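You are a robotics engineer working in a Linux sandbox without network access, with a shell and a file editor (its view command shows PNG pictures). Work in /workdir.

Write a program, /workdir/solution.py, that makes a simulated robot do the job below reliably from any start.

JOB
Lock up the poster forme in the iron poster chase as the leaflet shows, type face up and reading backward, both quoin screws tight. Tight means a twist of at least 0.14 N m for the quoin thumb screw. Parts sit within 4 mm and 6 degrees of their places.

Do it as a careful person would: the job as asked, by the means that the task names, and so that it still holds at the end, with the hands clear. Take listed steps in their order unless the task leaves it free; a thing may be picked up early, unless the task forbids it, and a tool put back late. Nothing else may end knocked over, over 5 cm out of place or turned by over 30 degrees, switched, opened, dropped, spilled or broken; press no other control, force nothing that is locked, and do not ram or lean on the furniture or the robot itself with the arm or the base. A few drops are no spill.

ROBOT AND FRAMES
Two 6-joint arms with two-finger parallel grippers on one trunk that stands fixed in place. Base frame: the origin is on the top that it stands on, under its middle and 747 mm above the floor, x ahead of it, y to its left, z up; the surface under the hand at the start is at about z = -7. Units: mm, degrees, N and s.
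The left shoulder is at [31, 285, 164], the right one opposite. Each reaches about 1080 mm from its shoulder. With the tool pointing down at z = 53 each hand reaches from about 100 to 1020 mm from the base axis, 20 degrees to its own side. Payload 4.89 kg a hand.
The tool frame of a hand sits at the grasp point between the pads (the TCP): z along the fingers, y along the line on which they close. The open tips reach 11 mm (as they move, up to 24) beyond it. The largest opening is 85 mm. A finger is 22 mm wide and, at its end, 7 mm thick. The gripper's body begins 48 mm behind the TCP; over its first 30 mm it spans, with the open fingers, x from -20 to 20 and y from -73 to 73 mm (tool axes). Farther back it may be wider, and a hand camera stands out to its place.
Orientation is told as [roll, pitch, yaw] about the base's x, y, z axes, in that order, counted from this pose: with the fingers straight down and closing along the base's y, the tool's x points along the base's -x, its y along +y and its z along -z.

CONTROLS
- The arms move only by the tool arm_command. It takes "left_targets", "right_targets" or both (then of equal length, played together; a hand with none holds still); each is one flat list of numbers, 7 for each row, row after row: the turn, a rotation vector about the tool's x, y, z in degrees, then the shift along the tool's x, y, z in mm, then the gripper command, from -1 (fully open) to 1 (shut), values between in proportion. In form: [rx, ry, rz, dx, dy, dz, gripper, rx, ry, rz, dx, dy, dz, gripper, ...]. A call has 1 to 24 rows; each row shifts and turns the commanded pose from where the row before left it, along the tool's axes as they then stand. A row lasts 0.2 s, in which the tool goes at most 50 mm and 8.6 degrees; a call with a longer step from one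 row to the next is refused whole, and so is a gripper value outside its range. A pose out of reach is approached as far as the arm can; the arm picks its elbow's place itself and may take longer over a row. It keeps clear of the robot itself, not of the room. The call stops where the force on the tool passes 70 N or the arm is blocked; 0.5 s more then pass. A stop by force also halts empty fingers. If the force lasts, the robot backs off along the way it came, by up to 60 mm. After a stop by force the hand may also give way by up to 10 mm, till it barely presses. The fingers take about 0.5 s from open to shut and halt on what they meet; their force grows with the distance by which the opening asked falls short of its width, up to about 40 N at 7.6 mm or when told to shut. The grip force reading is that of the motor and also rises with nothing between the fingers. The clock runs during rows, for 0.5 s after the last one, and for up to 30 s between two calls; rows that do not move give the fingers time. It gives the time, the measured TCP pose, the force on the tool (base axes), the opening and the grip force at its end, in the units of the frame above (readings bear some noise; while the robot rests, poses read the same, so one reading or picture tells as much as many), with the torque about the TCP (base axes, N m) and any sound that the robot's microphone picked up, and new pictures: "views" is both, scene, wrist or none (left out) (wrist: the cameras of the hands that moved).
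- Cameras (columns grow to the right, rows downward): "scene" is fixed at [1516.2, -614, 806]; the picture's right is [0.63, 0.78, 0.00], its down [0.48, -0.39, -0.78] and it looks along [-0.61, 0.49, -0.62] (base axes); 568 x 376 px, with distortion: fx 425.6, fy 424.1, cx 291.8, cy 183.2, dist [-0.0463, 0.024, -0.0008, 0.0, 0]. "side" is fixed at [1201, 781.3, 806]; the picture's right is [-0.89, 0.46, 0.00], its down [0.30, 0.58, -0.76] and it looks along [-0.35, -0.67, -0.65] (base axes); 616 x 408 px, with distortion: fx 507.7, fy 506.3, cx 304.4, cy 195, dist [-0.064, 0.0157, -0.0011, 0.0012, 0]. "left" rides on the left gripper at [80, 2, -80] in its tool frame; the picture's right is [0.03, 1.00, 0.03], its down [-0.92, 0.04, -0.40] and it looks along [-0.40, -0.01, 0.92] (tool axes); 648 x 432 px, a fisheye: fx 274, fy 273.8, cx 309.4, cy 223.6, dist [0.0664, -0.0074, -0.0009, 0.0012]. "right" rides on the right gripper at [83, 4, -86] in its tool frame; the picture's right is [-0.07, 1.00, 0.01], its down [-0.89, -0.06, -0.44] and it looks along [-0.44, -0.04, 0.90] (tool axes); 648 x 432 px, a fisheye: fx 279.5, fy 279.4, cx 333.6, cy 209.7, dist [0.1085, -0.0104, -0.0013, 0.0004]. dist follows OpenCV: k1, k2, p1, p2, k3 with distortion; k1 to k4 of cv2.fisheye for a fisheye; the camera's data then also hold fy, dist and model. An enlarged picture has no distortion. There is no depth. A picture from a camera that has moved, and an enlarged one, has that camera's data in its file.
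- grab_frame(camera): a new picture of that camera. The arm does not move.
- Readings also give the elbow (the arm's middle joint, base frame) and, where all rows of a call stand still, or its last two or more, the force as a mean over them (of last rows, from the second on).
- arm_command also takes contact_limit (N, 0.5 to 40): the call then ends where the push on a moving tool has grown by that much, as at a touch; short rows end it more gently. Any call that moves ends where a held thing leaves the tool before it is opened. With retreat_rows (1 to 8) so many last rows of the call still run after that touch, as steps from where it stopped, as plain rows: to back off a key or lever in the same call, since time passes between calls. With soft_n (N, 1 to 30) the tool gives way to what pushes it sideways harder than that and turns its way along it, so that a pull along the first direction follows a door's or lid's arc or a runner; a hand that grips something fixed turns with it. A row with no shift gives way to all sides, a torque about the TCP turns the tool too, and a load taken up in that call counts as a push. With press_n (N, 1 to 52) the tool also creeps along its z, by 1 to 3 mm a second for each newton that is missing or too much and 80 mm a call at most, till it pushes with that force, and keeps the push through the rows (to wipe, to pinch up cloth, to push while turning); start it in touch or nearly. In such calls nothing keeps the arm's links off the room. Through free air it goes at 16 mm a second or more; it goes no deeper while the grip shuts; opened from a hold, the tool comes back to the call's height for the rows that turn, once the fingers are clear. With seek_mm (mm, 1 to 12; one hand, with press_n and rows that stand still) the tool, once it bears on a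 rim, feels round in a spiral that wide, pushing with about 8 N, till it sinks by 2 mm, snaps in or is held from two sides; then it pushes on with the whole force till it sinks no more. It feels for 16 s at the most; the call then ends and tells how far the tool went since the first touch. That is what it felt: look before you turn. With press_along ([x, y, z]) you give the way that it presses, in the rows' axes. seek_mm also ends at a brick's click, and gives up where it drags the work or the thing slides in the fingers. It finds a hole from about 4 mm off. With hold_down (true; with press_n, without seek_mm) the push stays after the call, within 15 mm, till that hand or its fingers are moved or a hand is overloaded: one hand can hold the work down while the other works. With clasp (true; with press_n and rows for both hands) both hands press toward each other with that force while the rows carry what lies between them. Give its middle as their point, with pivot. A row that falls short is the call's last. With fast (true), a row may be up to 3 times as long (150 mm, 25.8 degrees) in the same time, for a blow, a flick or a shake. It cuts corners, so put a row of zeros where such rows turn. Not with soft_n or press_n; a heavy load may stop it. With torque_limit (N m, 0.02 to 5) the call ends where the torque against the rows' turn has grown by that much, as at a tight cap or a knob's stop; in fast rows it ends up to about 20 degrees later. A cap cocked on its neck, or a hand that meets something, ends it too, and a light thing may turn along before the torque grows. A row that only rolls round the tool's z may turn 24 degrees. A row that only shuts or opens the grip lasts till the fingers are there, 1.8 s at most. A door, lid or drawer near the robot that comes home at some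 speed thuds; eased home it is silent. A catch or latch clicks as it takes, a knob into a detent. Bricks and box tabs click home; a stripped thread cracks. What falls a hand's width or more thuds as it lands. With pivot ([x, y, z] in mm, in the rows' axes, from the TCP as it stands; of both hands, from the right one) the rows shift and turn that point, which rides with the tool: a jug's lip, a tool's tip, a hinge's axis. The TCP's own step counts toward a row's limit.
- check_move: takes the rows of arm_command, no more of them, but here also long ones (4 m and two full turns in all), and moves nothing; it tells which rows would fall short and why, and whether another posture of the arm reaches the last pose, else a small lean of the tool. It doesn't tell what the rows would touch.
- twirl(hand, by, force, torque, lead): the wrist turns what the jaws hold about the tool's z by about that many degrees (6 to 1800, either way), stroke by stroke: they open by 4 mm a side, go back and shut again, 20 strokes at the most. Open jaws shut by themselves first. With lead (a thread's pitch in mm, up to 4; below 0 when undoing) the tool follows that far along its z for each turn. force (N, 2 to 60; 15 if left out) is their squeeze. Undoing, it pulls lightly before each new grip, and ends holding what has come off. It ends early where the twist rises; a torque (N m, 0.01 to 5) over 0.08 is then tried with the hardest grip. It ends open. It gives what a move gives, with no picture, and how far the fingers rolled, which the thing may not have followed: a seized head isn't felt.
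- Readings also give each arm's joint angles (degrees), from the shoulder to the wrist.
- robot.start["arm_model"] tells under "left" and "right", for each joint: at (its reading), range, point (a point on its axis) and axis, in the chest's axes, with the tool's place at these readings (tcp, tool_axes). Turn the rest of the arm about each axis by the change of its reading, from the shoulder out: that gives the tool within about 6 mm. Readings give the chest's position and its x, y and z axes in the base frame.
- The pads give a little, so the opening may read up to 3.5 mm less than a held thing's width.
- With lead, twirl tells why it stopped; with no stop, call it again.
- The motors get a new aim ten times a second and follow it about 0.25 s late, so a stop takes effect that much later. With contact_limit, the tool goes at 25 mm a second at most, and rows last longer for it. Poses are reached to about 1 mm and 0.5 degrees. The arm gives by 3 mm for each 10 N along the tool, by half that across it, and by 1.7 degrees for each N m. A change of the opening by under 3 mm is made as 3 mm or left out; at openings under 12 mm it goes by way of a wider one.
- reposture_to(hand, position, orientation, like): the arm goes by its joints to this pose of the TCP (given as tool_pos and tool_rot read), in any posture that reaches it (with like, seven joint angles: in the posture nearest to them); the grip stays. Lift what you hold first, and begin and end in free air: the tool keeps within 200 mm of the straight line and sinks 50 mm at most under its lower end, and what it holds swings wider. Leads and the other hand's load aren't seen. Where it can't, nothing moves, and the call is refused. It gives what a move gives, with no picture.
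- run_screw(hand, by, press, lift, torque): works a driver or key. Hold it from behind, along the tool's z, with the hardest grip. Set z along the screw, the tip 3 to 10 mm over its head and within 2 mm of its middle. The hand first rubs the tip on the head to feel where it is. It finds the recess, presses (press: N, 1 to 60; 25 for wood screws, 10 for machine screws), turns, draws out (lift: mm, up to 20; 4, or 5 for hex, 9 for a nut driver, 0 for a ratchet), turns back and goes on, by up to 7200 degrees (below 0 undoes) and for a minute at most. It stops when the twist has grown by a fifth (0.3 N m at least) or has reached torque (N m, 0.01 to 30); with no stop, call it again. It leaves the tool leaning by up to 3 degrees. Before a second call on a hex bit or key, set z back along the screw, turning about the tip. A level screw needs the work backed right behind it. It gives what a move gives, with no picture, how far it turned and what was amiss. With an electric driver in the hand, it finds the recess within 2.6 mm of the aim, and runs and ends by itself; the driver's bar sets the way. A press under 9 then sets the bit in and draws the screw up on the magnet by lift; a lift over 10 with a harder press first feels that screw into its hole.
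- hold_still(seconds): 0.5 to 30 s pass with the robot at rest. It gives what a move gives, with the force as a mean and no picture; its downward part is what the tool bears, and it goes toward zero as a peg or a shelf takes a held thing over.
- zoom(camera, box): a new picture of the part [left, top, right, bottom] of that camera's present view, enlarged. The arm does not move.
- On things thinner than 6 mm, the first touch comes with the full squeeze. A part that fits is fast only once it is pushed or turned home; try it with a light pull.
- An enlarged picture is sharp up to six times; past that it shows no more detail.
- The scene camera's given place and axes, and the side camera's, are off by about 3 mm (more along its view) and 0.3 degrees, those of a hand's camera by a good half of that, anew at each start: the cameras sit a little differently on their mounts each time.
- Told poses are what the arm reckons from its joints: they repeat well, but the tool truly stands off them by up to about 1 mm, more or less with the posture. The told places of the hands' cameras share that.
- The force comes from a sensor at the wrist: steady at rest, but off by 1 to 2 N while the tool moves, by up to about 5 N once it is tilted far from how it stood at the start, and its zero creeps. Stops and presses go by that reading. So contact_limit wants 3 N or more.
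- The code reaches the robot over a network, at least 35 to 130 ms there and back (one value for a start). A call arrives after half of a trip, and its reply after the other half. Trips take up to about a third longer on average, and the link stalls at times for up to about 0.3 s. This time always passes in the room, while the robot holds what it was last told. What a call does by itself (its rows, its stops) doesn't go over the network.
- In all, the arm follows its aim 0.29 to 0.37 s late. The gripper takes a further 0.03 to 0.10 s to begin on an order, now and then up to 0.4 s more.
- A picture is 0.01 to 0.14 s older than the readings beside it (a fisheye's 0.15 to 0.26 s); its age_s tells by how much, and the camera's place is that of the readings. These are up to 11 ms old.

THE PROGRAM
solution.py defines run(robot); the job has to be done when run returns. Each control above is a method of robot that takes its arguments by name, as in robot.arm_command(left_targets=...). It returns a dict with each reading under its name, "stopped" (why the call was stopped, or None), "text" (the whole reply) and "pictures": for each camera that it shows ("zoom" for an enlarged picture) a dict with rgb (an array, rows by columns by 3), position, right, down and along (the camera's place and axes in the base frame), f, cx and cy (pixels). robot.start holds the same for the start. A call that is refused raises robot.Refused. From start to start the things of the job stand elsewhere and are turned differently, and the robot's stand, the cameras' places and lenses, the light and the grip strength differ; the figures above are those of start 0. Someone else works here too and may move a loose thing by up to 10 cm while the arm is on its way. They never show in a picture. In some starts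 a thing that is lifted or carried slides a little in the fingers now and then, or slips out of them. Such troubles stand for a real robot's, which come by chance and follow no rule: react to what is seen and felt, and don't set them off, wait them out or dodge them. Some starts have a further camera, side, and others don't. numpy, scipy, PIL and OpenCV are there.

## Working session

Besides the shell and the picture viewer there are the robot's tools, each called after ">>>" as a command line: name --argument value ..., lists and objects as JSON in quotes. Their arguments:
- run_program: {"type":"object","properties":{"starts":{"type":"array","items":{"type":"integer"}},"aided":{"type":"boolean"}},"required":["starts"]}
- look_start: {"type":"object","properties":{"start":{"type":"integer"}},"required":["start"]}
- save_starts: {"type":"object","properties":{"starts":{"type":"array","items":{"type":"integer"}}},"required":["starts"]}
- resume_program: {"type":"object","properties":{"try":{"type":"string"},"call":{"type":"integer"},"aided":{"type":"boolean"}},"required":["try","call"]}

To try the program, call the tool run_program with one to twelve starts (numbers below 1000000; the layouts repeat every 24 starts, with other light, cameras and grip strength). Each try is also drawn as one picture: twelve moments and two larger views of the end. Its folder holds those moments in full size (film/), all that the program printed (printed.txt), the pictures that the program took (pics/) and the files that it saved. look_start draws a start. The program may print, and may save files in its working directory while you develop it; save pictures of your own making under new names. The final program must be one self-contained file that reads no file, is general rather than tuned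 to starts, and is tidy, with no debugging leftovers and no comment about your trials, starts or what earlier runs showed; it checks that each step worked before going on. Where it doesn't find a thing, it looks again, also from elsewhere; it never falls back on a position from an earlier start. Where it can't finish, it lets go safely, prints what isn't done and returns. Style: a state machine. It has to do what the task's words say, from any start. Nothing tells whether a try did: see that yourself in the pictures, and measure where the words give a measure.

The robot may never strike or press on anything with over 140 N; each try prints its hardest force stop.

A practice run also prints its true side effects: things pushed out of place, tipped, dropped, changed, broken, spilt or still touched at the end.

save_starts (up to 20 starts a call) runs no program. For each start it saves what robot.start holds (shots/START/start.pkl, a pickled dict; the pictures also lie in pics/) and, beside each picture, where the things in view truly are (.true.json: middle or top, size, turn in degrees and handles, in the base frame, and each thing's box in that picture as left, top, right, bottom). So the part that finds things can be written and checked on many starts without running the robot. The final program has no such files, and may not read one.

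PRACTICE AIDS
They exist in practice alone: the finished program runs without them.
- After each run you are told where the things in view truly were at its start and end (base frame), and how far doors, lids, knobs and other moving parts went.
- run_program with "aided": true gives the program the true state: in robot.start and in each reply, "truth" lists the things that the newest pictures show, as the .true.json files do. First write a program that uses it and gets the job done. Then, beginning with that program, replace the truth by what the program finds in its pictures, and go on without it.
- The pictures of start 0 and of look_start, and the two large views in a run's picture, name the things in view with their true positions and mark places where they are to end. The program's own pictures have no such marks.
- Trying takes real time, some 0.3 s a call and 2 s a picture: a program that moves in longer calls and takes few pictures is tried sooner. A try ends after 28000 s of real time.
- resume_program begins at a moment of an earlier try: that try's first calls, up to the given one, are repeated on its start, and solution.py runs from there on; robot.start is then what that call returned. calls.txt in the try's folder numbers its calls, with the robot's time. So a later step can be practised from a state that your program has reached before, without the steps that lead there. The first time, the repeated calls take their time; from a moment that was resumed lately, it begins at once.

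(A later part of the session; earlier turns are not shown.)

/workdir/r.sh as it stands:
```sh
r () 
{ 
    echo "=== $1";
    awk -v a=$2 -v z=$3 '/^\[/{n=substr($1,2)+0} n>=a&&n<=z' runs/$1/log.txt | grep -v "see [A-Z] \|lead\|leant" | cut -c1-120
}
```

```bash
tail -1 /tmp/bash_jobs.1000/281771e9e2ff/stdout; cd /workdir; source r.sh; r 034_start155 990 1120 | grep -v "^  twist\|see [brq]\|see side\|INSPECT\|RECOVER" | head -50;  r 034_start162 430 520 | head -50
```

```text
1 ok 30 8;2 ok 51 12;0 ok 89 27;3 ok 55 15;4 ok 56 15;6 ok 32 <tilt 2>   18;5 ok 53 16;7 ok 49 16;9 ok 14 4;10 ok 18 6;8 ok 79 <tilt 2>   25;11 ok 41 14;12 ok 50 16;13 ok 79 18;14 ok 62 17;15 ok 13 4;17 ok 22 8;16 ok 52 9;19 ok 23 9;20 ok 41 <tilt 2>   17;18 FAIL 206 33;21 ok 141 32;22 ok 49 17;23 ok 164 17;   0;real 13m20.720s  2;user 23m58.173s  2;sys 0m19.972s  2;=== 034_start155
[994] PLAN screw t 1524.7
  screw left 50 15 in
  see screw 0.77 moved 1.1 0.7 0.0 at 424.0 123.2
  grip 24.1 24.5 81.7 err 0.4 -1.3 -0.9 F 0.5 0.9 0.4 lean 0
  hold -0.4 -0.8 -0.3 r -0.0 -0.0 0.0 0.77 0.68 0.68
  !! 1006 stopped in row 9 (left hand): the held thing left the tool; the commanded pose is now the measured one
Setback: the screw has slipped out of the jaws.
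[1006] SEARCH screw t 1545.2
  found 787 138 16 180 -1.00
  rides? A 0.68 0.75 2.3 121
  see screw 0.87 moved -0.3 0.8 0.0 at -0.0 0.0
[1018] PLAN screw t 1562.0
Setback: no hand can take the screw.
  rides? E 0.65 0.75 3.1 119
  rides? L 0.64 0.72 2.5 119
  rides? A 0.64 0.73 2.3 119
  rides? beech stick 0.63 0.77 3.4 119
  see screw 0.77 moved 0.0 -0.0 0.0 at -0.2 -0.3
[1024] RAKE screw t 1576.4
  see screw 0.83 moved 0.2 0.8 0.0 at 175.1 0.8
  swept screw right None 6 16 err 0.2 -0.2 1.0 to 787 147 -180
[1032] SEARCH screw t 1597.2
  found 787 141 16 -151 -1.00
[1039] PLAN screw t 1610.3
Setback: no hand can take the screw.
  see screw 0.91 moved 0.2 -0.2 0.0 at -0.3 -0.5
[1045] RAKE screw t 1624.2
  see screw 0.38 moved -0.9 -0.1 0.0 at 177.4 1.9
Setback: the screw is not where it was.
[1050] SEARCH screw t 1638.1
  found 787 141 16 126 -1.00
  rides? T 0.75 0.84 3.2 120
  rides? L 0.60 0.71 4.1 120
  see screw 0.81 moved -0.3 0.3 0.0 at 0.2 -0.2
[1062] PLAN screw t 1656.7
Setback: no hand can take the screw.
  rides? E 0.67 0.76 2.9 120
  rides? A 0.65 0.71 2.8 120
  rides? beech stick 0.68 0.79 2.7 120
  see screw 0.79 moved 0.2 -0.0 0.0 at -0.1 -0.4
[1068] RAKE screw t 1670.3
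  see screw 0.84 moved 0.0 0.8 0.0 at 177.7 1.1
  swept screw right None 7 16 err -0.4 0.4 0.8 to 789 150 123
[1076] SEARCH screw t 1691.3
  found 787 141 16 -10 -1.00
[1083] PLAN screw t 1704.8
  screw left 1723 61 stage
  see screw 0.86 moved -0.1 -0.2 0.0 at 176.9 1.2
  grip 24.1 23.6 76.5 err 0.2 -0.2 1.0 F 1.4 -0.8 0.4 lean 0
=== 034_start162
[438] SEARCH screw t 722.0
  found 931 -64 6 75 0.00
[444] RAKE None t 729.3
  hold -0.1 -0.1 0.4 r -0.0 0.3 0.1 0.90 0.82 0.82 0.64 0.57
  lowered -3.4 off -0.5 0.4 -3.4 F 1.4 -1.7 0.9
[454] RAKE E t 748.5
  side stick right 59 86 stage
  see side stick 0.81 moved -0.6 0.5 0.1 at 82.4 -156.0
  grip 15.0 4.8 0.1 err -0.0 0.7 0.2 F 0.8 -1.8 0.7 lean 6
Setback: the jaws did not shut on the side stick.
[462] RECOVER E t 774.3
[463] RAKE E t 775.8
  side stick right 95 110 stage
  see side stick 0.46 moved 0.3 0.9 0.4 at 82.2 -156.9
  grip 15.0 5.1 0.0 err 0.1 -0.5 0.1 F 1.0 -1.5 0.6 lean 12
Setback: the jaws did not shut on the side stick.
[473] RECOVER E t 799.9
[474] RAKE E t 801.4
  side stick right 120 86 stage
  see side stick 0.52 moved -0.2 6.9 -0.2 at 82.8 -163.8
Setback: there is no room round the side stick.
[478] RECOVER E t 818.2
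[479] RAKE E t 819.8
  beech stick right 157 96 stage
  see beech stick 0.69 moved 0.2 -0.0 -0.1 at 25.9 -87.6
  grip 15.9 16.0 28.0 err -0.4 -0.4 0.1 F 0.2 -1.4 2.1 lean 12
  hold -2.1 0.7 0.8 r 0.6 -0.7 0.2 0.80 0.69 0.69 0.45 0.33
  hold -1.2 -0.7 0.9 r 0.2 -0.4 -0.3 0.77 0.52 0.61 0.40 0.35
  lowered -1.3 off -0.4 -0.2 -1.3 F -0.9 -1.3 2.5
[502] RAKE E t 861.8
  beech stick right -363 0 rake
  see beech stick 0.80 moved -3.0 -2.1 -0.2 at -140.0 -129.3
  grip 15.9 16.0 29.4 err -0.0 0.4 0.4 F -0.9 -1.4 0.9 lean 0
  hold -0.7 0.1 0.3 r 0.3 -0.2 -0.1 0.90 0.83 0.83 0.60 0.39
[512] RAKE None t 882.2
  hold 0.1 0.1 -0.6 r -0.3 0.3 0.1 0.78 0.70 0.70 0.42 0.33
  swept screw right beech stick 102 144 err 0.8 0.2 -0.0 to 893 -194 71
```

```bash
cd /workdir && ls && wc -l src/* && ls runs | tail -15
```

```text
build.py
cardlib.py
cards.pkl
cards2.pkl
ch.pkl
dev.py
dv.py
e.py
ed.py
fit2.py
glyph.pkl
kin0.py
lean.pkl
lib0.py
mkworlds.py
model_fit.py
mont.py
off.py
parts.pkl
pics
plot_layouts.py
poly.pkl
probes
r.sh
refine_glyph.py
runs
sb.sh
shots
show.py
solution.py
src
start0
t.py
t1.py
t1.txt
t2.py
t_job.py
t_job.txt
t_lean.py
t_lean2.py
t_plan.py
t_rake.py
t_reach.py
t_scr.py
t_survey.py
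t_top.py
t_tops.py
trace.py
v
worlds.pkl
worlds_old.pkl
   126 src/10_geometry.py
   144 src/20_models.py
   113 src/30_views.py
   106 src/32_search.py
    89 src/34_fixtures.py
   202 src/36_parts.py
   205 src/40_kinematics.py
   134 src/45_arm.py
   183 src/48_bench.py
   109 src/50_rig.py
   407 src/60_grasps.py
   188 src/65_raking.py
   249 src/70_skills.py
   356 src/80_job.py
  2611 total
031_start120
032_start120
033_start120
034_start144
034_start145
034_start146
034_start147
034_start148
034_start149
034_start155
034_start158
034_start162
034_start164
034_start165
034_start167
```

```bash
cd /workdir && cat src/80_job.py
```

```text
# ----------------------------------------------------------------------------
# The job, as a state machine
# ----------------------------------------------------------------------------
HALFWAY = 7
PATIENCE, TOLL = 18.0, 0.08  # for each step of the leaflet, and what each state takes of it


class State(Enum):
    GET_BEARINGS = auto()
    MEASURE_CHASE = auto()
    SURVEY = auto()
    CHOOSE = auto()
    SEARCH = auto()
    RAKE = auto()
    PLAN = auto()
    FETCH = auto()
    DELIVER = auto()
    PUSH = auto()
    TIGHTEN = auto()
    INSPECT = auto()
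    RECOVER = auto()
    LEAVE = auto()
    END = auto()


class Job:
    """Each state is the method of its name, which returns the next state."""

    def __init__(self, robot):
        self.bench = Bench()
        self.rig = Rig(robot, self.bench)
        self.planner = Planner(self.rig)
        self.raking = Raking(self.planner)
        self.hands = Hands(self.planner)
        self.wide, self.searched = [], []
        self.part, self.move = None, None
        self.inspected = None
        self.margin = 8.0
        self.raking_from = 1  # the step from which parts are brought into reach ahead of their turn
        self.spent, self.plans = Counter(), Counter()

    def run(self, state=State.GET_BEARINGS):
        while state is not State.END:
            self.spent[self.bench.step] += TOLL
            if self.spent[self.bench.step] > PATIENCE:
                state = State.LEAVE
            note(self,state)#D
            try:
                state = getattr(self, state.name.lower())()
            except Setback as setback:
                print(f"Setback: {setback}.")
                self.spent[self.bench.step] += setback.weight
                state = State.RECOVER

    @property
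    def busy_arm(self):
        return next((arm for arm in self.rig.arms if arm.held), None)

    def get_bearings(self):
        """Find the chase and the cards from afar, with the hands raised."""
        bench, rig = self.bench, self.rig
        for arm in rig.arms:
            arm.slide(Z * max(430 - arm.pose[2, 3], 30), 40)
        afar = [View(rig.arms[0].call("grab_frame", camera=name)["pictures"][name]) for name in rig.fixed]
        self.wide += [*afar, *(rig.look_around(arm) for arm in rig.arms)]
        sights = [find_chase(view, (100, -800), (1200, 800), 7, 5) for view in self.wide[-2 - len(afar):]]
        bench.chase, bench.scale, support = max(sights, key=last)
        print('chase',f([s[2] for s in sights],2))#D
        if support < 0.7:
            raise Setback("the chase is not in sight")
        bench.cards = find_cards(self.wide, bench.chase, bench.top)
        if len(bench.cards) < 2 and self.spent[bench.step] < 2:
            raise Setback("a card may be out of sight")
        return State.MEASURE_CHASE

    def feel_bed(self, arm):
        """The height of the chase's bed by this arm's readings, or None if it can't get there."""
        spots = lattice((-55, -20, 20, 55), (-50, -10, 30), range(0, 360, 30)).reshape(-1, 3)
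        poses = self.bench.chase @ flats(*spots.T[:2], tip_reach(0), spots[:, 2]) @ DOWN
        space = self.rig.space(arm)
        rooms = np.min([space.arm_room(arm.linkage.postures(shift(Z * z) @ poses), 0) for z in (-5, 45)], 0)
        if rooms.max() < 4:
            return None
        effort = norm((arm.linkage.postures(poses) - arm.posture) * EFFORT)
        arm.asked = 0.0
        self.rig.go(arm, shift(Z * 45) @ poses[np.argmax(np.minimum(rooms, 25) - effort / 100)])
        arm.slide(Z * -20)
        if not arm.feel(Z * -50, 3):
            raise Setback("the chase's bed was not felt")
        arm.slide(Z * 3)
        arm.feel(Z * -8, 3, 0.7)
        height = arm.pose[2, 3] - tip_reach(0)
        print('bed',arm.name,round(height,2),arm.force,round(self.bench.chase[2,3],1))#D
        arm.slide(Z * 50)
        arm.asked = WIDE
        return height

    def measure_chase(self):
        """Look at the empty chase from all sides and touch it; that also sets the hands' cameras right."""
        bench, views, heights = self.bench, [], {}
        for arm in self.rig.arms:
            own = []
            for distance in (290, 210, 210, 210):
                own += filter(None, [self.rig.visit(bench.chase[:3, 3], 150, distance, [arm], own)])
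            if own and not views:
                spans = dict(x=14, y=14, z=12, rz=2)
                bench.chase = fit(own, CHASE.scaled(bench.scale), bench.chase, spans)[0]
            height = self.feel_bed(arm) if own else None
            if height is not None:
                heights[arm] = height
            views += own
        if not heights:
            raise Setback("the chase is out of reach")
        bench.chase[2, 3] = next(iter(heights.values()))
        offsets = {arm: Z * (heights.get(arm, bench.chase[2, 3]) - bench.chase[2, 3]) for arm in self.rig.arms}
        bench.chase, bench.scale, support, hands = calibrate(views, bench.chase, bench.scale, offsets)
        print('calibrated',round(support,2),round(bench.scale,3),[h[1].round(1) for h in hands.values()])#D
        if support < 0.7:
            raise Setback("the chase was not seen well")
        for arm, (correction, offset) in hands.items():
            arm.correction, arm.offset = correction, offset
        exact = [view for view in self.wide if view.arm]
        for view in exact:
            view.arm.correct(view)
        bench.cards = max(find_cards(self.wide, bench.chase, bench.top, exact), bench.cards, key=len)
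        bench.lay_out()
        return State.SURVEY

    def survey(self):
        """Find all the loose parts from above; those that seem toppled are left for a closer look."""
        bench, views = self.bench, []
        for spot in ((400, -60), (0, -150), (-400, -40)):
            views += filter(None, [self.rig.visit(carry(bench.chase, [*spot, 0]), 270, 420)])
        corners = Box.between([-700, -420, 0], [700, 330, 0]).at(bench.chase).points(1e4)
        identify(Chart(views, corners.min(0), corners.max(0), 2), bench.parts, bench.top, bench.low(), ("screw", "block"))
        bench.note_extent()
        for part in bench.loose():
            if part.pose[2, 2] < 0.9:
                part.forget()
        return State.CHOOSE

    def choose(self):
        """Decide what the first step of the leaflet that is still open needs."""
        bench = self.bench
        self.part = next((part for part in bench.steps if part.pose is None), None)
        if self.part:
            return State.SEARCH
        if self.busy_arm:
            return State.RAKE
        locks = {quoin: (stick, screw) for stick, quoin, screw in bench.locks()}
        for quoin, (_, screw) in locks.items():
            screw.place[:2, 3] = (quoin.pose if quoin.near_place(15, 6) else quoin.place)[:2, 3]
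        for bench.step, self.part in enumerate(bench.steps):
            part = self.part
            stick, screw = locks.get(part, (None, None))
            slack = 6 if part.kind == "screw" else 3.3 if part.home or part in map(first, locks.values()) else 2.5
            if part.near_place(slack, 3):
                continue
            if screw and screw.near_place(6, 3) and part.near_place(15, 6):
                screw.home = False
                continue
            if part.kind in ("quoin", "screw") and self.inspected != part.kind:
                return State.INSPECT
            if stick and not stick.home:
                self.part = stick
                return State.PUSH
            if part.kind not in ("quoin", "screw") and part.near_place(WITHIN_A_PUSH, 8):
                return State.PUSH
            return State.RAKE if self.wanted_nearer() else State.PLAN
        self.part = next((screw for _, screw in locks.values() if not screw.home), None)
        if self.part:
            return State.TIGHTEN
        return State.LEAVE if self.inspected == "all" else State.INSPECT

    def wanted_nearer(self):
        """The parts out of reach that are needed now or in this half of the forme."""
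        bench = self.bench
        needed = bench.steps[bench.step:HALFWAY if bench.step < HALFWAY else None]
        needed = needed if bench.step >= self.raking_from else needed[:1]
        handy = Counter(part.kind for part in bench.loose() if self.planner.in_reach(part, part.pose))
        lacking = Counter(part.kind for part in needed) - handy
        return [part for part in bench.loose() if part.kind in lacking and not self.planner.in_reach(part, part.pose)]

    def search(self):
        """Look for a lost part: round the spot where it was last seen, and then all over the bench."""
        bench, part = self.bench, self.part
        spots = [carry(bench.chase, [x, y, 0]) for x in (0, -240, -480, 240, 480) for y in (-200, 70 * bool(x))]
        if part.last_seen is not None:
            spots = sorted([part.last_seen, *spots], key=lambda spot: norm(spot - part.last_seen))
        for spot in spots:
            centre, views = np.array([*spot[:2], bench.top]), []
            for _ in range(1 + (spot is part.last_seen or bench.in_chase(spot))):
                views += filter(None, [self.rig.visit(centre, 190, 290, shun=[*views, *self.searched])])
            self.searched += views
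            if views:
                bench.take_stock(views, centre, [arm.held for arm in self.rig.arms])
            if part.pose is not None:
                self.searched.clear()
                print('  found',f([*part.pose[:3,3],heading(part.pose[:,0])],0),f(part.pose[2,2],2))#D
                return State.CHOOSE
        raise Setback(f"the {part.name} was not found", 7)

    def rake(self):
        """Bring parts into reach, one stroke at a time; get a rake if the fingers won't do."""
        arm, wanted = self.busy_arm, self.wanted_nearer()
        if arm:
            far = [part for part in self.bench.loose([arm.held, *wanted]) if not self.planner.in_reach(part, part.pose)]
            for part in (*wanted, *far):
                strokes = (self.raking.stroke(arm, part, arm.held, arm.hold, self.margin - less) for less in (0, 2))
                stroke = next(filter(None, strokes), None)
                if stroke and (part in wanted or stroke.gain > 35):
                    return self.sweep(stroke)
            return self.free_hand(arm)
        nudges = [stroke for part in wanted for stroke in self.raking.nudges(part)]
        for stroke in nudges:
            if self.planner.in_reach(stroke.part, stroke.end):
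                return self.sweep(stroke)
        pressing = self.bench.step >= len(self.bench.steps) - 6 or any(part.kind == self.part.kind for part in wanted)
        for self.margin, gain in ((8.0, 14.0), (3.0, 0.0))[:1 + pressing]:
            moves = itertools.chain((self.raking.next_move(part, self.margin, gain) for part in wanted),
                                    map(self.planner.make_room, wanted * pressing))
            self.move = next(filter(None, moves), None)
            if self.move:
                return State.FETCH
        if not pressing:
            self.raking_from = self.bench.step + 1
            return State.CHOOSE
        if not nudges:
            raise Setback(f"the {wanted[0].name} is out of reach", 7)
        return self.sweep(nudges[0])

    def sweep(self, stroke):
        self.hands.sweep(stroke)
        return State.CHOOSE

    def free_hand(self, arm):
        self.move = self.planner.lay_down(arm)
        if self.move is None:
            raise Setback(f"there is nowhere to put the {arm.held.name} down")
        return State.DELIVER

    def plan(self):
        """Find the next move of the part, or of its twin if that is easier; failing that, make room round it."""
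        part, others = self.part, self.bench.loose([self.part])
        for stray in (other for other in others if self.bench.plate.distance(other.middle) < -3):
            self.move = self.planner.clear_away(stray)
            if self.move:
                return State.FETCH
        self.move = self.planner.next_move(part)
        for twin in (other for other in others if other.kind == part.kind and not self.bench.in_chase(part.middle)):
            part.pose, twin.pose = twin.pose, part.pose
            move = self.planner.next_move(part)
            if move and (self.move is None or move.cost < self.move.cost):
                self.move = move
            else:
                part.pose, twin.pose = twin.pose, part.pose
        self.plans[part] += 1
        if self.move is None or (self.plans[part] > 3 and self.move.cost > 2 * DETOUR):
            self.move = self.planner.make_room(part) or self.move
        if self.move:
            return State.FETCH
        self.planner.reached[part.kind, part.pose.tobytes()] = False
        raise Setback(f"no hand can take the {part.name}")

    def fetch(self):
        print(' ',self.move.part.kind,self.move.arm.name,f([self.move.cost,self.move.grasp.cost],0),'in' if self.move.setting else 'rake' if self.move.goal is None else 'stage')#D
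        self.planner.failed.append(self.move.part.pose @ self.move.grasp.pose)
        self.hands.pick(self.move.arm, self.move.part, self.move.grasp)
        self.planner.failed.clear()
        return State.DELIVER

    def deliver(self):
        if self.move.goal is None:
            return State.CHOOSE
        if self.move.onward:
            self.hands.hand_over(self.move)
            self.move = self.move.onward
            return State.DELIVER
        if not self.move.setting:
            self.hands.put_aside(self.move)
        elif self.move.part.kind == "screw":
            self.hands.seat(self.move)
        else:
            self.hands.put_in(self.move)
        return State.CHOOSE

    def push(self):
        """Push the part across its row or along it; the side stick leaves the foot quoin some room at first."""
        part, ((_, foot_quoin, _), (side_stick, _, _)) = self.part, self.bench.locks()
        x, y, _ = carry(inverse(part.place), part.pose[:3, 3])
        along = abs(x) > max(1.5, -y)
        way = -np.sign(x) * part.place[:3, 0] if along else part.place[:3, 1]
        short = (0.1 if along else 0 if foot_quoin.near_place(4, 6) else 1.8) * (part is side_stick)
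        offer = self.planner.push(part, way)
        if offer:
            self.hands.push(part, way, short, *offer)
            part.home &= not along
        elif part.near_place(3.3, 3):
            part.home = True
        else:
            offer = self.planner.drag(part, way)
            if offer is None:
                return State.PLAN
            self.hands.drag(part, *offer)
        return State.CHOOSE

    def tighten(self):
        self.hands.tighten(self.part, next(quoin for _, quoin, screw in self.bench.locks() if screw is self.part))
        self.inspected = None
        return State.CHOOSE

    def inspect(self):
        """Check all that lies in the chase."""
        bench, views = self.bench, []
        for _ in range(2):
            views += filter(None, [self.rig.visit(bench.chase[:3, 3], 120, 200, shun=views)])
        bench.check_forme(views)
        self.inspected = self.part.kind if self.part else "all"
        return State.CHOOSE

    def recover(self):
        """Lift the hands clear, and put down what they hold."""
        for arm in self.rig.arms:
            if not arm.held and arm.asked < arm.opening - 3:
                arm.grip(arm.opening + 6)
            if arm.pose[2, 3] < self.bench.top + 75:
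                arm.slide(Z * HOVER)
        if not self.bench.parts:
            return State.GET_BEARINGS
        if not self.bench.lying():
            return State.SURVEY
        self.inspected = None
        return self.free_hand(self.busy_arm) if self.busy_arm else State.CHOOSE

    def leave(self):
        """Let go, take the hands away, and tell what is not done."""
        for arm in sorted(self.rig.arms, key=lambda one: one.pose[2, 3]):
            with suppress(Setback):
                if arm.held:
                    arm.feel(Z * (self.bench.top - arm.pose[2, 3]), 3, 4)
                    self.hands.let_go(arm, 12)
                elif arm.asked < arm.opening - 3:
                    arm.grip(arm.opening + 6)
                arm.slide(Z * HOVER)
                self.rig.go(arm, arm.linkage.poses(PARKED)[0], WIDE)
        undone = [f"the {part.name} is not in its place" for part in self.bench.steps if not part.near_place(4, 6)]
        undone += ["a screw is not tight" for part in self.bench.steps if part.kind == "screw" and not part.home]
        if not self.bench.steps:
            undone = ["the chase was not found"]
        print(f"Not done: {'; '.join(undone)}." if undone else "The forme is locked up.")
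        say(f"Not done: {undone[0]}" if undone else "locked", {k:round(v) for k,v in self.spent.items() if v>2})#D
        return State.END


def run(robot):
    Job(robot).run()
```

```bash
cd /workdir && cat src/60_grasps.py
```

```text
# ----------------------------------------------------------------------------
# Choosing grasps, and where to put a part down to take it anew
# ----------------------------------------------------------------------------
HOVER, PAD_DEPTH, FINGER_GAP, SHALLOW = 40.0, 9.0, 16.0, 6.5
STANDOFF = 60.0  # from where a hand comes in to take a part over
DETOUR = 300.0  # the cost of putting a part down and taking it anew


@dataclass(eq=False)
class Grasp:
    """The tool's pose in a part's frame when the jaws are shut on it."""
    pose: np.ndarray
    width: float
    cost: float
    lean: tuple = (0, 0, 0)

    @property
    def squared(self):
        """The grasp once the jaws have turned the part square to them."""
        pads = shift(Z * (tip_reach(self.width) - PAD_DEPTH))
        return Grasp(self.pose @ pads @ turn(self.lean) @ inverse(pads), self.width, self.cost)

    def suits(self, rest):
        """Whether the gripper stays clear of the ground when the part rests so."""
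        tool = rest @ self.squared.pose
        balls = placed_balls(tool[None], hand_balls(self.width))[0]
        return (balls[:, 2] - balls[:, 3]).min() > 10 and carry(tool, tip_corners(self.width))[:, 2].min() > 1.5


def bite(width, tip, tilt=0.0, flip=0.0):
    """The tool over the origin, closing along y, with its lowest corner at the height `tip`."""
    angle = np.radians(abs(tilt))
    height = tip + PAD_DEPTH * np.cos(angle) + FINGER_WIDTH / 2 * np.sin(angle)
    return shift(Z * height) @ turn(Y * tilt) @ turn(Z * flip) @ DOWN @ shift(Z * (PAD_DEPTH - tip_reach(width)))


def head_grasps(part, yaws, tilts):
    """Grasps across a screw's head; the tilts count from its axis."""
    width, middle = part.shape.size[0], part.shape.solids[0].pose[:3, 3]
    jaws = DOWN @ shift(Z * (3.5 - tip_reach(width)))
    return [Grasp(flat(*middle, yaw) @ turn(Y * tilt) @ turn(Z * flip) @ jaws, width, abs(tilt))
            for yaw, tilt, flip in itertools.product(yaws, tilts, (0, 180))]


def tip_corners(opening):
    return np.vstack([box.points(1e3) for box in fingers(opening)[::2]])


def screw_grasps(part, rest):
    """The grasps across a screw's head that come from above, raised where the tips would touch the bench."""
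    grasps = []
    for grasp in head_grasps(part, range(0, 180, 15), range(-180, 180, 10)):
        tool = rest @ grasp.pose
        if abs(tool[2, 1]) < 0.3 and tool[2, 2] < -0.45:
            rise = max(2.5 - carry(tool, tip_corners(grasp.width + 8))[:, 2].min(), 0)
            cost = 100 * (1 + tool[2, 2] + abs(tool[2, 1])) + 4 * rise
            grasps.append(Grasp(inverse(rest) @ shift(Z * rise) @ tool, grasp.width, cost))
    return grasps


def carrying_grasps(part, rest):
    """The ways to take a part squarely when it lies on one of its faces."""
    if part.kind == "screw":
        return screw_grasps(part, rest)
    box, grasps = part.boxes(np.eye(4))[0], []
    size, middle = np.abs(rest[:3, :3] @ (2 * box.half)), carry(rest, box.pose[:3, 3])
    tips = [2.5, 6.0]
    for yaw in (0, 90):
        length, width = size[1::-1] if yaw == 90 else size[:2]
        endwise = abs(toward(yaw + 90) @ rest[:3, 2]) > 0.5
        if width > 60:
            continue
        offsets = np.linspace(-1, 1, 7) * (length / 2 - 10) if length > 60 else np.array([0, -1, 1]) * min(length / 3.5, 8)
        for offset, tilt, flip, tip in itertools.product(offsets, range(-55, 56, 11), (0, 180), tips):
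            if not (endwise and part.kind == "quoin" and abs(offset) < 25):
                pose = inverse(rest) @ flat(*middle[:2], 0, yaw) @ shift(X * offset) @ bite(width, tip, tilt, flip)
                grasps.append(Grasp(pose, width, abs(tilt) / 2 + abs(offset) + 8 * (tip - tips[0])))
    return grasps


def leaning_grasps(part, rest):
    """Grasps whose jaws come down a little askew, for a narrow part that no hand can take squarely."""
    grasps = []
    for grasp, angle in itertools.product(carrying_grasps(part, rest)[::2], (-12, -6, 6, 12)):
        if grasp.width < 22 and part.kind != "screw":
            tool, pads = rest @ grasp.pose, shift(Z * (tip_reach(grasp.width) - PAD_DEPTH))
            lean, rise = angle * np.cross(tool[:3, 1], Z) @ tool[:3, :3], np.radians(abs(angle)) * (grasp.width / 2 + 11)
            pose = inverse(rest) @ shift(Z * rise) @ tool @ pads @ turn(-lean) @ inverse(pads)
            grasps.append(Grasp(pose, grasp.width, grasp.cost + 4 * abs(angle), lean))
    return grasps


def passing_holds(part, rest, arms):
    """A sample of the ways to take a part on one face that also let it stand upright."""
    grasps = [grasp for grasp in carrying_grasps(part, rest) if grasp.suits(rest) and grasp.suits(part.rests()[0])]
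    return thinned(sorted(((grasp.cost, arm, grasp, None) for grasp in grasps for arm in arms), key=first), 30)


@dataclass
class Setting:
    """How a part goes into the chase: the grasps that suit, and the poses at which it is let go."""
    grasps: list
    poses: list
    nudges: tuple = ((0, 0),)  # shifts to try in turn if it doesn't go down
    slid: bool = False
    drop: float = 0.0

    @staticmethod
    def of(part, bench):
        """Most parts are slid along their row in the jaws, a finger's room off, to be pushed across it later.

        The last two sticks have no such room and are let go just over it; a quoin is held by its boss.
        """
        (_, width, height), scale = 2 * part.shape.solids[0].half, bench.scale
        tilts, offsets, yaws, spins, tip = (0, -9, 9, -18, 18, -27, 27), (0, -12, 12), (0,), (0, 180), 2.5
        nudges, slid, drop, start = ((0, 0), (2.5, 0), (6, 0)), True, 0.0, [2.5, -FINGER_GAP, 0]
        if part.kind in GLYPHS:
            offsets, spins = (0, -5, 5), (0, 180) if part.kind == "I" else (0,)
        elif part.kind == "quoin":
            width, tip, slid, start = 2 * scale * BOSS_RADIUS, height + 1.2, False, 0 * X
            tilts, offsets, yaws = (0, -6, 6), (0,), (0, 90)
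            nudges = ((0, 0), (0, -0.9), (0, 0.9), (-1, 0), (1, 0))
        elif part.kind == "screw":
            grasps = head_grasps(part, range(0, 180, 30), (0, -15, 15, -30, 30, -45, 45, -55, 55))
            return Setting(grasps, [part.place @ turn(Z * spin) for spin in range(0, 360, 20)])
        elif part in map(first, bench.locks()):
            tip, slid = height - SHALLOW, False
            drop = scale * TYPE_HIGH + 1.2 - tip
            nudges, start = ((0, 0), (0, -2)), [3.5, -3, drop] if part.kind == "beech stick" else [0, -5.5, drop]
        grasps = [Grasp(turn(Z * yaw) @ shift(X * offset) @ bite(width, tip, tilt, flip), width,
                        abs(tilt) + abs(offset) + yaw / 6)
                  for yaw, offset, tilt, flip in itertools.product(yaws, offsets, tilts, (0, 180))]
        return Setting(grasps, [part.place @ flat(*start, spin) for spin in spins], nudges, slid, drop)


@dataclass
class Move:
    """One hand takes a part to a pose: its place, given a setting, or else a stage. With no goal it keeps it.

    Given an onward move, the goal is in the air, where the other hand takes the part over.
    """
    arm: Arm
    part: Part
    grasp: Grasp
    goal: np.ndarray
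    cost: float = 0.0
    setting: Setting = None
    onward: "Move" = None


class Planner:
    def __init__(self, rig):
        self.rig, self.bench = rig, rig.bench
        self.reached = {}
        self.failed = []  # poses of the tool at which a part could not be taken

    def in_reach(self, part, pose):
        """Whether a hand could take the part at this pose if no other part were in the way."""
        key = part.kind, pose.tobytes()
        if key not in self.reached:
            rest = Part(part.kind, part.shape, pose).rest
            grasps = carrying_grasps(part, rest) + leaning_grasps(part, rest)
            self.reached[key] = any(self.costs(arm, part, [pose], grasps, 8, 8, self.bench.parts).min() < np.inf
                                    for arm in self.rig.arms)
        return self.reached[key]

    def costs(self, arm, part, poses, grasps, spare=6.0, margin=6.0, without=()):
        """For each pose of the part and each grasp, how awkward it is; infinite where it can't be."""
        space, table = self.rig.space(arm, [part, *without]), np.full((len(poses), len(grasps)), np.inf)
        for width in {grasp.width for grasp in grasps}:
            which = [index for index, grasp in enumerate(grasps) if grasp.width == width]
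            tools = (np.array(poses)[:, None] @ np.array([grasps[index].pose for index in which])).reshape(-1, 4, 4)
            postures, costs = arm.linkage.postures(tools), np.full(len(tools), np.inf)
            room = space.arm_room(postures, width + 16)
            free = room > margin
            room[free] = np.minimum(room[free], space.arm_room(postures[free] + [0, 0, HOVER, 0, 0, 0], width + 35))
            free = room > margin
            if free.any():
                space.floor -= 10
                tips = space.tip_room(tools[free], [*fingers(width), *fingers(width + spare)])
                space.floor += 10
                lowest = tools[free, 2] @ np.insert(tip_corners(width), 3, 1, 1).T
                tips[lowest.min(1) < space.floor + 1.5] = 0
                strain = 2 * np.maximum(18 - room[free], 0) + 3 * np.maximum(5 - tips, 0)
                costs[free] = np.where(tips > 0.2, strain + awkwardness(postures[free]), np.inf)
            failures = sum(norm(((tools - tool) * [60, 60, 60, 1]).reshape(-1, 16)) < 25 for tool in self.failed)
            table[:, which] = np.where(failures < 2, costs + 60 * failures, np.inf).reshape(len(poses), -1)
        return table + [grasp.cost for grasp in grasps]

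    def holds(self, part, poses, grasps, spare=6.0, margin=6.0):
        """Each way to hold the part at one of the poses, as cost, arm, grasp and pose, the best first."""
        found = []
        for arm in self.rig.arms:
            table = self.costs(arm, part, poses, grasps, spare, margin)
            found += [(column.min(), arm, grasp, poses[column.argmin()])
                      for grasp, column in zip(grasps, table.T) if column.min() < np.inf]
        return sorted(found, key=first)

    def first_holds(self, part):
        """The ways to take a part where it lies."""
        return (self.holds(part, [part.pose], carrying_grasps(part, part.rest))
                or self.holds(part, [part.pose], leaning_grasps(part, part.rest)))

    def best_holds(self, part, poses, holds):
        """For each pose, the least cost among the holds, and which hold has it."""
        table = np.full((len(poses), len(holds)), np.inf)
        for arm in self.rig.arms:
            which = [index for index, hold in enumerate(holds) if hold[1] is arm]
            if which and len(poses):
                table[:, which] = self.costs(arm, part, poses, [holds[index][2].squared for index in which], 14, 10)
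        table += [hold[0] for hold in holds]
        return table.min(1), table.argmin(1)

    def stages(self, part, rest, shun):
        """Free poses on the bench or in the chase for a part on one face, in batches, those on its way first."""
        bench = self.bench
        spots = carry(bench.chase, lattice(np.arange(-520, 521, 26), np.arange(-260, 201, 26), [0]).reshape(-1, 3))
        spots[:, 2] = bench.ground(spots)
        yaws = heading(bench.chase[:, 0]) + np.arange(0, 360, 15)
        poses = flats(*spots.T, yaws[:, None]).reshape(-1, 4, 4) @ rest
        levels, hull = poses[:, 2, 3] - rest[2, 3], part.shape.hull
        cores = placed_balls(poses, np.insert(Box(hull.pose, hull.half * 0.6).points(25), 3, 0, 1))[..., :3]
        free = (bench.supports(cores) & (np.abs(bench.ground(cores) - levels[:, None]) < 1)).all(1)
        for level in set(np.rint(levels[free])):
            on_it = free & (np.rint(levels) == level)
            low = [box for box in bench.low([part]) if box.points(1e4)[:, 2].max() > level + 1.5]
            space = Space(None, [TRUNK, *BASES, *bench.tall(), *shun], low, level - 30, None)
            free[on_it] = space.tip_room(poses[on_it], [hull], 14) > 9
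        poses = poses[free]
        detour = norm(poses[:, :3, 3] - part.middle) + 1.3 * norm(poses[:, :3, 3] - part.place[:3, 3])
        detour += 60 * np.random.default_rng().random(len(poses)) + 8 * levels[free]
        return np.array_split(poses[np.argsort(detour)], len(poses) // 200 + 1)

    def stage(self, part, rest, starts, onward=(), cost=0.0, shun=()):
        """The move that takes a part by one of the first holds to a stage where one of the onward ones suits."""
        starts = thinned([start for start in starts if start[2].suits(rest)], 30)
        for batch in self.stages(part, rest, shun) if starts else ():
            there, which = self.best_holds(part, batch, starts)
            batch, there, which = (values[there < np.inf] for values in (batch, there, which))
            total = there + (self.best_holds(part, batch, onward)[0] if onward else 0)
            if (total < np.inf).any():
                _, arm, grasp, _ = starts[which[total.argmin()]]
                return Move(arm, part, grasp, batch[total.argmin()], cost + total.min())
        return None

    def move_toward(self, part, ends, setting=None):
        """The first move on a part's way into one of the holds; None if no hand can take it."""
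        grasps = [grasp for grasp in dict.fromkeys(end[2] for end in ends) if abs((part.pose @ grasp.pose)[2, 1]) < 0.05]
        starts = {start[1:3]: start[0] for start in self.holds(part, [part.pose], grasps)}
        direct = [Move(arm, part, grasp, goal, cost + starts[arm, grasp], setting)
                  for cost, arm, grasp, goal in ends if (arm, grasp) in starts]
        if direct:
            return min(direct, key=lambda move: move.cost)
        starts = self.first_holds(part)
        if not starts:
            return None
        upright, *others = part.rests()
        arms = {end[1] for end in ends}
        plans = [(upright, thinned(ends, 12))]
        if setting or arms.isdisjoint(start[1] for start in starts):
            plans += [(upright, passing_holds(part, upright, arms))]
        if setting:
            plans += [(upright, []), *((rest, passing_holds(part, rest, self.rig.arms)) for rest in others)]
        moves = (self.stage(part, rest, starts, onward, DETOUR * count)
                 for count, (rest, onward) in enumerate(plans, 1) if onward or rest is upright)
        return next(filter(None, moves), None) or self.hand_over(part, starts, ends, setting)

    def meeting(self, part, grasps):
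        """A low pose in the air at which both arms can hold a part, each by its grasp; None if there is none."""
        (right, left), bench = self.rig.arms, self.bench
        hands = [placed_balls(grasp.pose[None], hand_balls(grasp.width + 20)) for grasp in grasps.values()]
        across = (grasps[left].pose - grasps[right].pose)[:3, 3]
        if norm(across) < 50 or gaps(hands[0], hands[1][0]) < 30:
            return None
        up = -unit(grasps[left].pose[:3, 2] + grasps[right].pose[:3, 2])
        ahead, frame = unit(np.cross(across, up)), np.eye(4)
        frame[:3, :3] = [ahead, np.cross(up, ahead), up]
        spots = lattice(range(400, 1001, 50), (-140, -70, 0, 70, 140), bench.top + np.arange(110, 400, 45))
        turns = lattice((0, -20, 20), (0, -20, -40), (0, -35, 35)).reshape(-1, 3)
        spots, ways = spots.reshape(-1, 3), np.array([turn(vector) @ frame for vector in turns])
        poses = (flats(*spots.T, 0)[:, None] @ ways).reshape(-1, 4, 4)
        costs = np.add.outer(spots[:, 2] + 200 * ~bench.supports(spots) + 50 * bench.in_chase(spots), norm(turns))
        poses = poses[np.argsort(costs.ravel())]
        for (arm, grasp), back in itertools.product(grasps.items(), (0, STANDOFF)):
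            space, tools = self.rig.space(arm, [part]), poses @ grasp.pose @ shift(Z * -back)
            free = space.arm_room(arm.linkage.postures(tools), grasp.width + 20) > 20
            poses = poses[free & (space.tip_room(poses, [part.shape.hull.grown(20)], 30) > 25)]
        for pose in poses:
            balls = [arm.balls(arm.linkage.postures(pose @ grasp.pose)[0]) for arm, grasp in grasps.items()]
            if gaps(balls[0][None], balls[1]) > 25:
                return pose
        return None

    def hand_over(self, part, starts, ends, setting):
        """The move that passes a long part to the other hand, for one of the holds or else to lay it down upright."""
        if part.kind not in RAKES:
            return None
        onward = [Move(arm, part, grasp, goal, cost, setting) for cost, arm, grasp, goal in thinned(ends, 12)]
        if part.rest[2, 2] < 0.9:
            onward += [Move(arm, part, grasp, None, cost + DETOUR)
                       for cost, arm, grasp, _ in passing_holds(part, part.rests()[0], self.rig.arms)]
        pairs = itertools.product(thinned(starts, 30), onward)
        for (cost, arm, grasp, _), move in sorted(pairs, key=lambda pair: pair[0][0] + pair[1].cost):
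            pose = None if arm is move.arm else self.meeting(part, {arm: grasp.squared, move.arm: move.grasp})
            if pose is not None:
                return Move(arm, part, grasp, pose, cost + move.cost + 2 * DETOUR, onward=move)
        return None

    def lay_down(self, arm):
        """A move that frees a hand of what it holds, or None."""
        part = arm.held
        held = [(0.0, arm, Grasp(inverse(arm.hold), arm.gripped, 0.0), None)]
        moves = (self.stage(part, shift(Z * height) @ rest, held, shun=shun)
                 for rest in part.rests() for height in (0, 4, 8) for shun in ([self.bench.plate], []))
        return next(filter(None, moves), None)

    def clear_away(self, part, shun=()):
        """A move that takes a part to the open bench, off the boxes to shun; None if there is none."""
        holds = self.first_holds(part)
        return self.stage(part, part.rest, holds, shun=[self.bench.plate, *shun]) if holds else None

    def make_room(self, part):
        """A move that takes the nearest of the loose parts round this one away, or None."""
        def distance(other):
            return part.hull.distance(other.hull.points(10)).min()

        others = [other for other in self.bench.loose([part]) if distance(other) < 110 and other.kind != "screw"]
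        moves = (self.clear_away(other, [part.hull.grown(130)]) for other in sorted(others, key=distance))
        return next(filter(None, moves), None)

    def next_move(self, part):
        """The move that brings a part nearer to its place, or None if no hand can take it."""
        setting = Setting.of(part, self.bench)
        ends = self.holds(part, setting.poses, setting.grasps, 3.5)
        if not ends:
            raise Setback(f"no hand can get the {part.kind} to its place")
        if part.kind != "screw" or part.pose[2, 2] > -0.9:
            return self.move_toward(part, ends, setting)
        for _ in range(12):  # a screw on its head can be tipped to any side
            part.pose = part.pose @ turn(Z * 150)
            move = self.move_toward(part, ends, setting)
            if move:
                return move
        return None

    def turning_hold(self, screw, pose):
        """The arm and the grasp with which a screw can be run down to this pose, as nearly along it as can be."""
        for margin, tilt in ((2, 0), (2, 2), (2, 4), (-4, 4)):
            holds = self.holds(screw, [pose], head_grasps(screw, range(0, 180, 15), {-tilt, tilt}), margin=margin)
            if holds:
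                return holds[0][1:3]
        raise Setback("no hand can get over the screw", 7)

    def push(self, part, way):
        """The best way to push a part in the chase home, as arm, first pose, opening and stroke; None if none."""
        bench, offers = self.bench, []
        bed, wall, body = bench.chase[2, 3], bench.scale * LOW, part.shape.solids[0].at(part.pose)
        frame = flat(*body.pose[:2, 3], bed, heading(way))
        outline, (depth, breadth, _) = carry(inverse(frame), body.points(5)), np.abs(frame.T @ part.place)[:3, :3] @ body.half
        home = carry(inverse(frame), part.place[:3, 3])[0] - depth
        styles = [(90, opening, tip, cost) for opening in (0, 32)
                  for tip, cost in ((2.5, 10), (wall - 3.2, 20), (wall + 1.2, 25)) if tip < 2 * body.half[2] - 2]
        styles += [(0, 50, 2.0, 0), (0, 50, wall - 3.2, 20)] * (part.kind not in GLYPHS)
        for aside in breadth * np.array([0, -0.3, 0.3, -0.65, 0.65]):
            for (yaw, opening, tip, cost), tilt, flip in itertools.product(styles, range(-24, 25, 8), (0, 180)):
                pose = flat(0, aside, 0, yaw) @ bite(opening, tip, tilt, flip)
                points = carry(pose, np.vstack([box.points(2) for box in fingers(opening)]))
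                front, low_front = (points[points[:, 2] < top, 0].max() for top in (part.shape.size[2], 2 * body.half[2]))
                back = outline[np.abs(outline[:, 1] - aside) < np.ptp(points[:, 1]) / 2 + 3, 0].min()
                poses = np.array([frame @ shift(X * (x - front - 2)) @ pose for x in np.linspace(back, home, 3)])
                for arm in self.rig.arms:
                    space = self.rig.space(arm, [part])
                    room = space.arm_room(arm.linkage.postures([*poses, shift(Z * HOVER) @ poses[0]]), 60).min()
                    if room > 5 and space.tip_room(poses, fingers(opening)).min() > 0.8:
                        strain = cost + opening / 20 + abs(tilt) + 2 * max(15 - room, 0) + 2 * (front - low_front)
                        strain += norm((arm.linkage.postures(poses)[0] - arm.posture) * EFFORT) / 50
                        offers.append((strain, arm, poses[0], opening, home - back + 2 + front - low_front))
            if offers:
                return min(offers, key=first)[1:]
        return None

    def drag(self, part, way):
        """How to draw a part off the wall with the finger tips on its top, as arm, pose and stroke; None if none."""
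        spot, offers = part.middle + 2 * way + Z * part.shape.hull.half[2], []
        for arm, tilt, flip, length in itertools.product(self.rig.arms, range(-24, 25, 8), (0, 180), (12, 7, 3)):
            pose = flat(*spot, heading(way) + 90) @ bite(0, 0, tilt, flip)
            space, poses = self.rig.space(arm, [part]), [pose, shift(way * length) @ pose, shift(Z * HOVER) @ pose]
            room = space.arm_room(arm.linkage.postures(poses), 60).min()
            if room > 5 and space.tip_room(poses, fingers(0)).min() > 0:
                offers.append((abs(tilt) - length, arm, pose, way * length))
        return min(offers, key=first)[1:] if offers else None


def spread_out(total, count):
    """Indices of the first few entries of a ranked list, and of a sample of the rest."""
    return np.unique(np.minimum(np.arange(count) + np.linspace(0, 1, count) ** 3 * max(total - count, 0), total - 1)
                     .astype(int))


def thinned(holds, count):
    """A sample of each arm's ranked holds."""
    kept = []
    for arm in dict.fromkeys(hold[1] for hold in holds):
        own = [hold for hold in holds if hold[1] is arm]
        kept += [own[index] for index in spread_out(len(own), count)]
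    return kept
```

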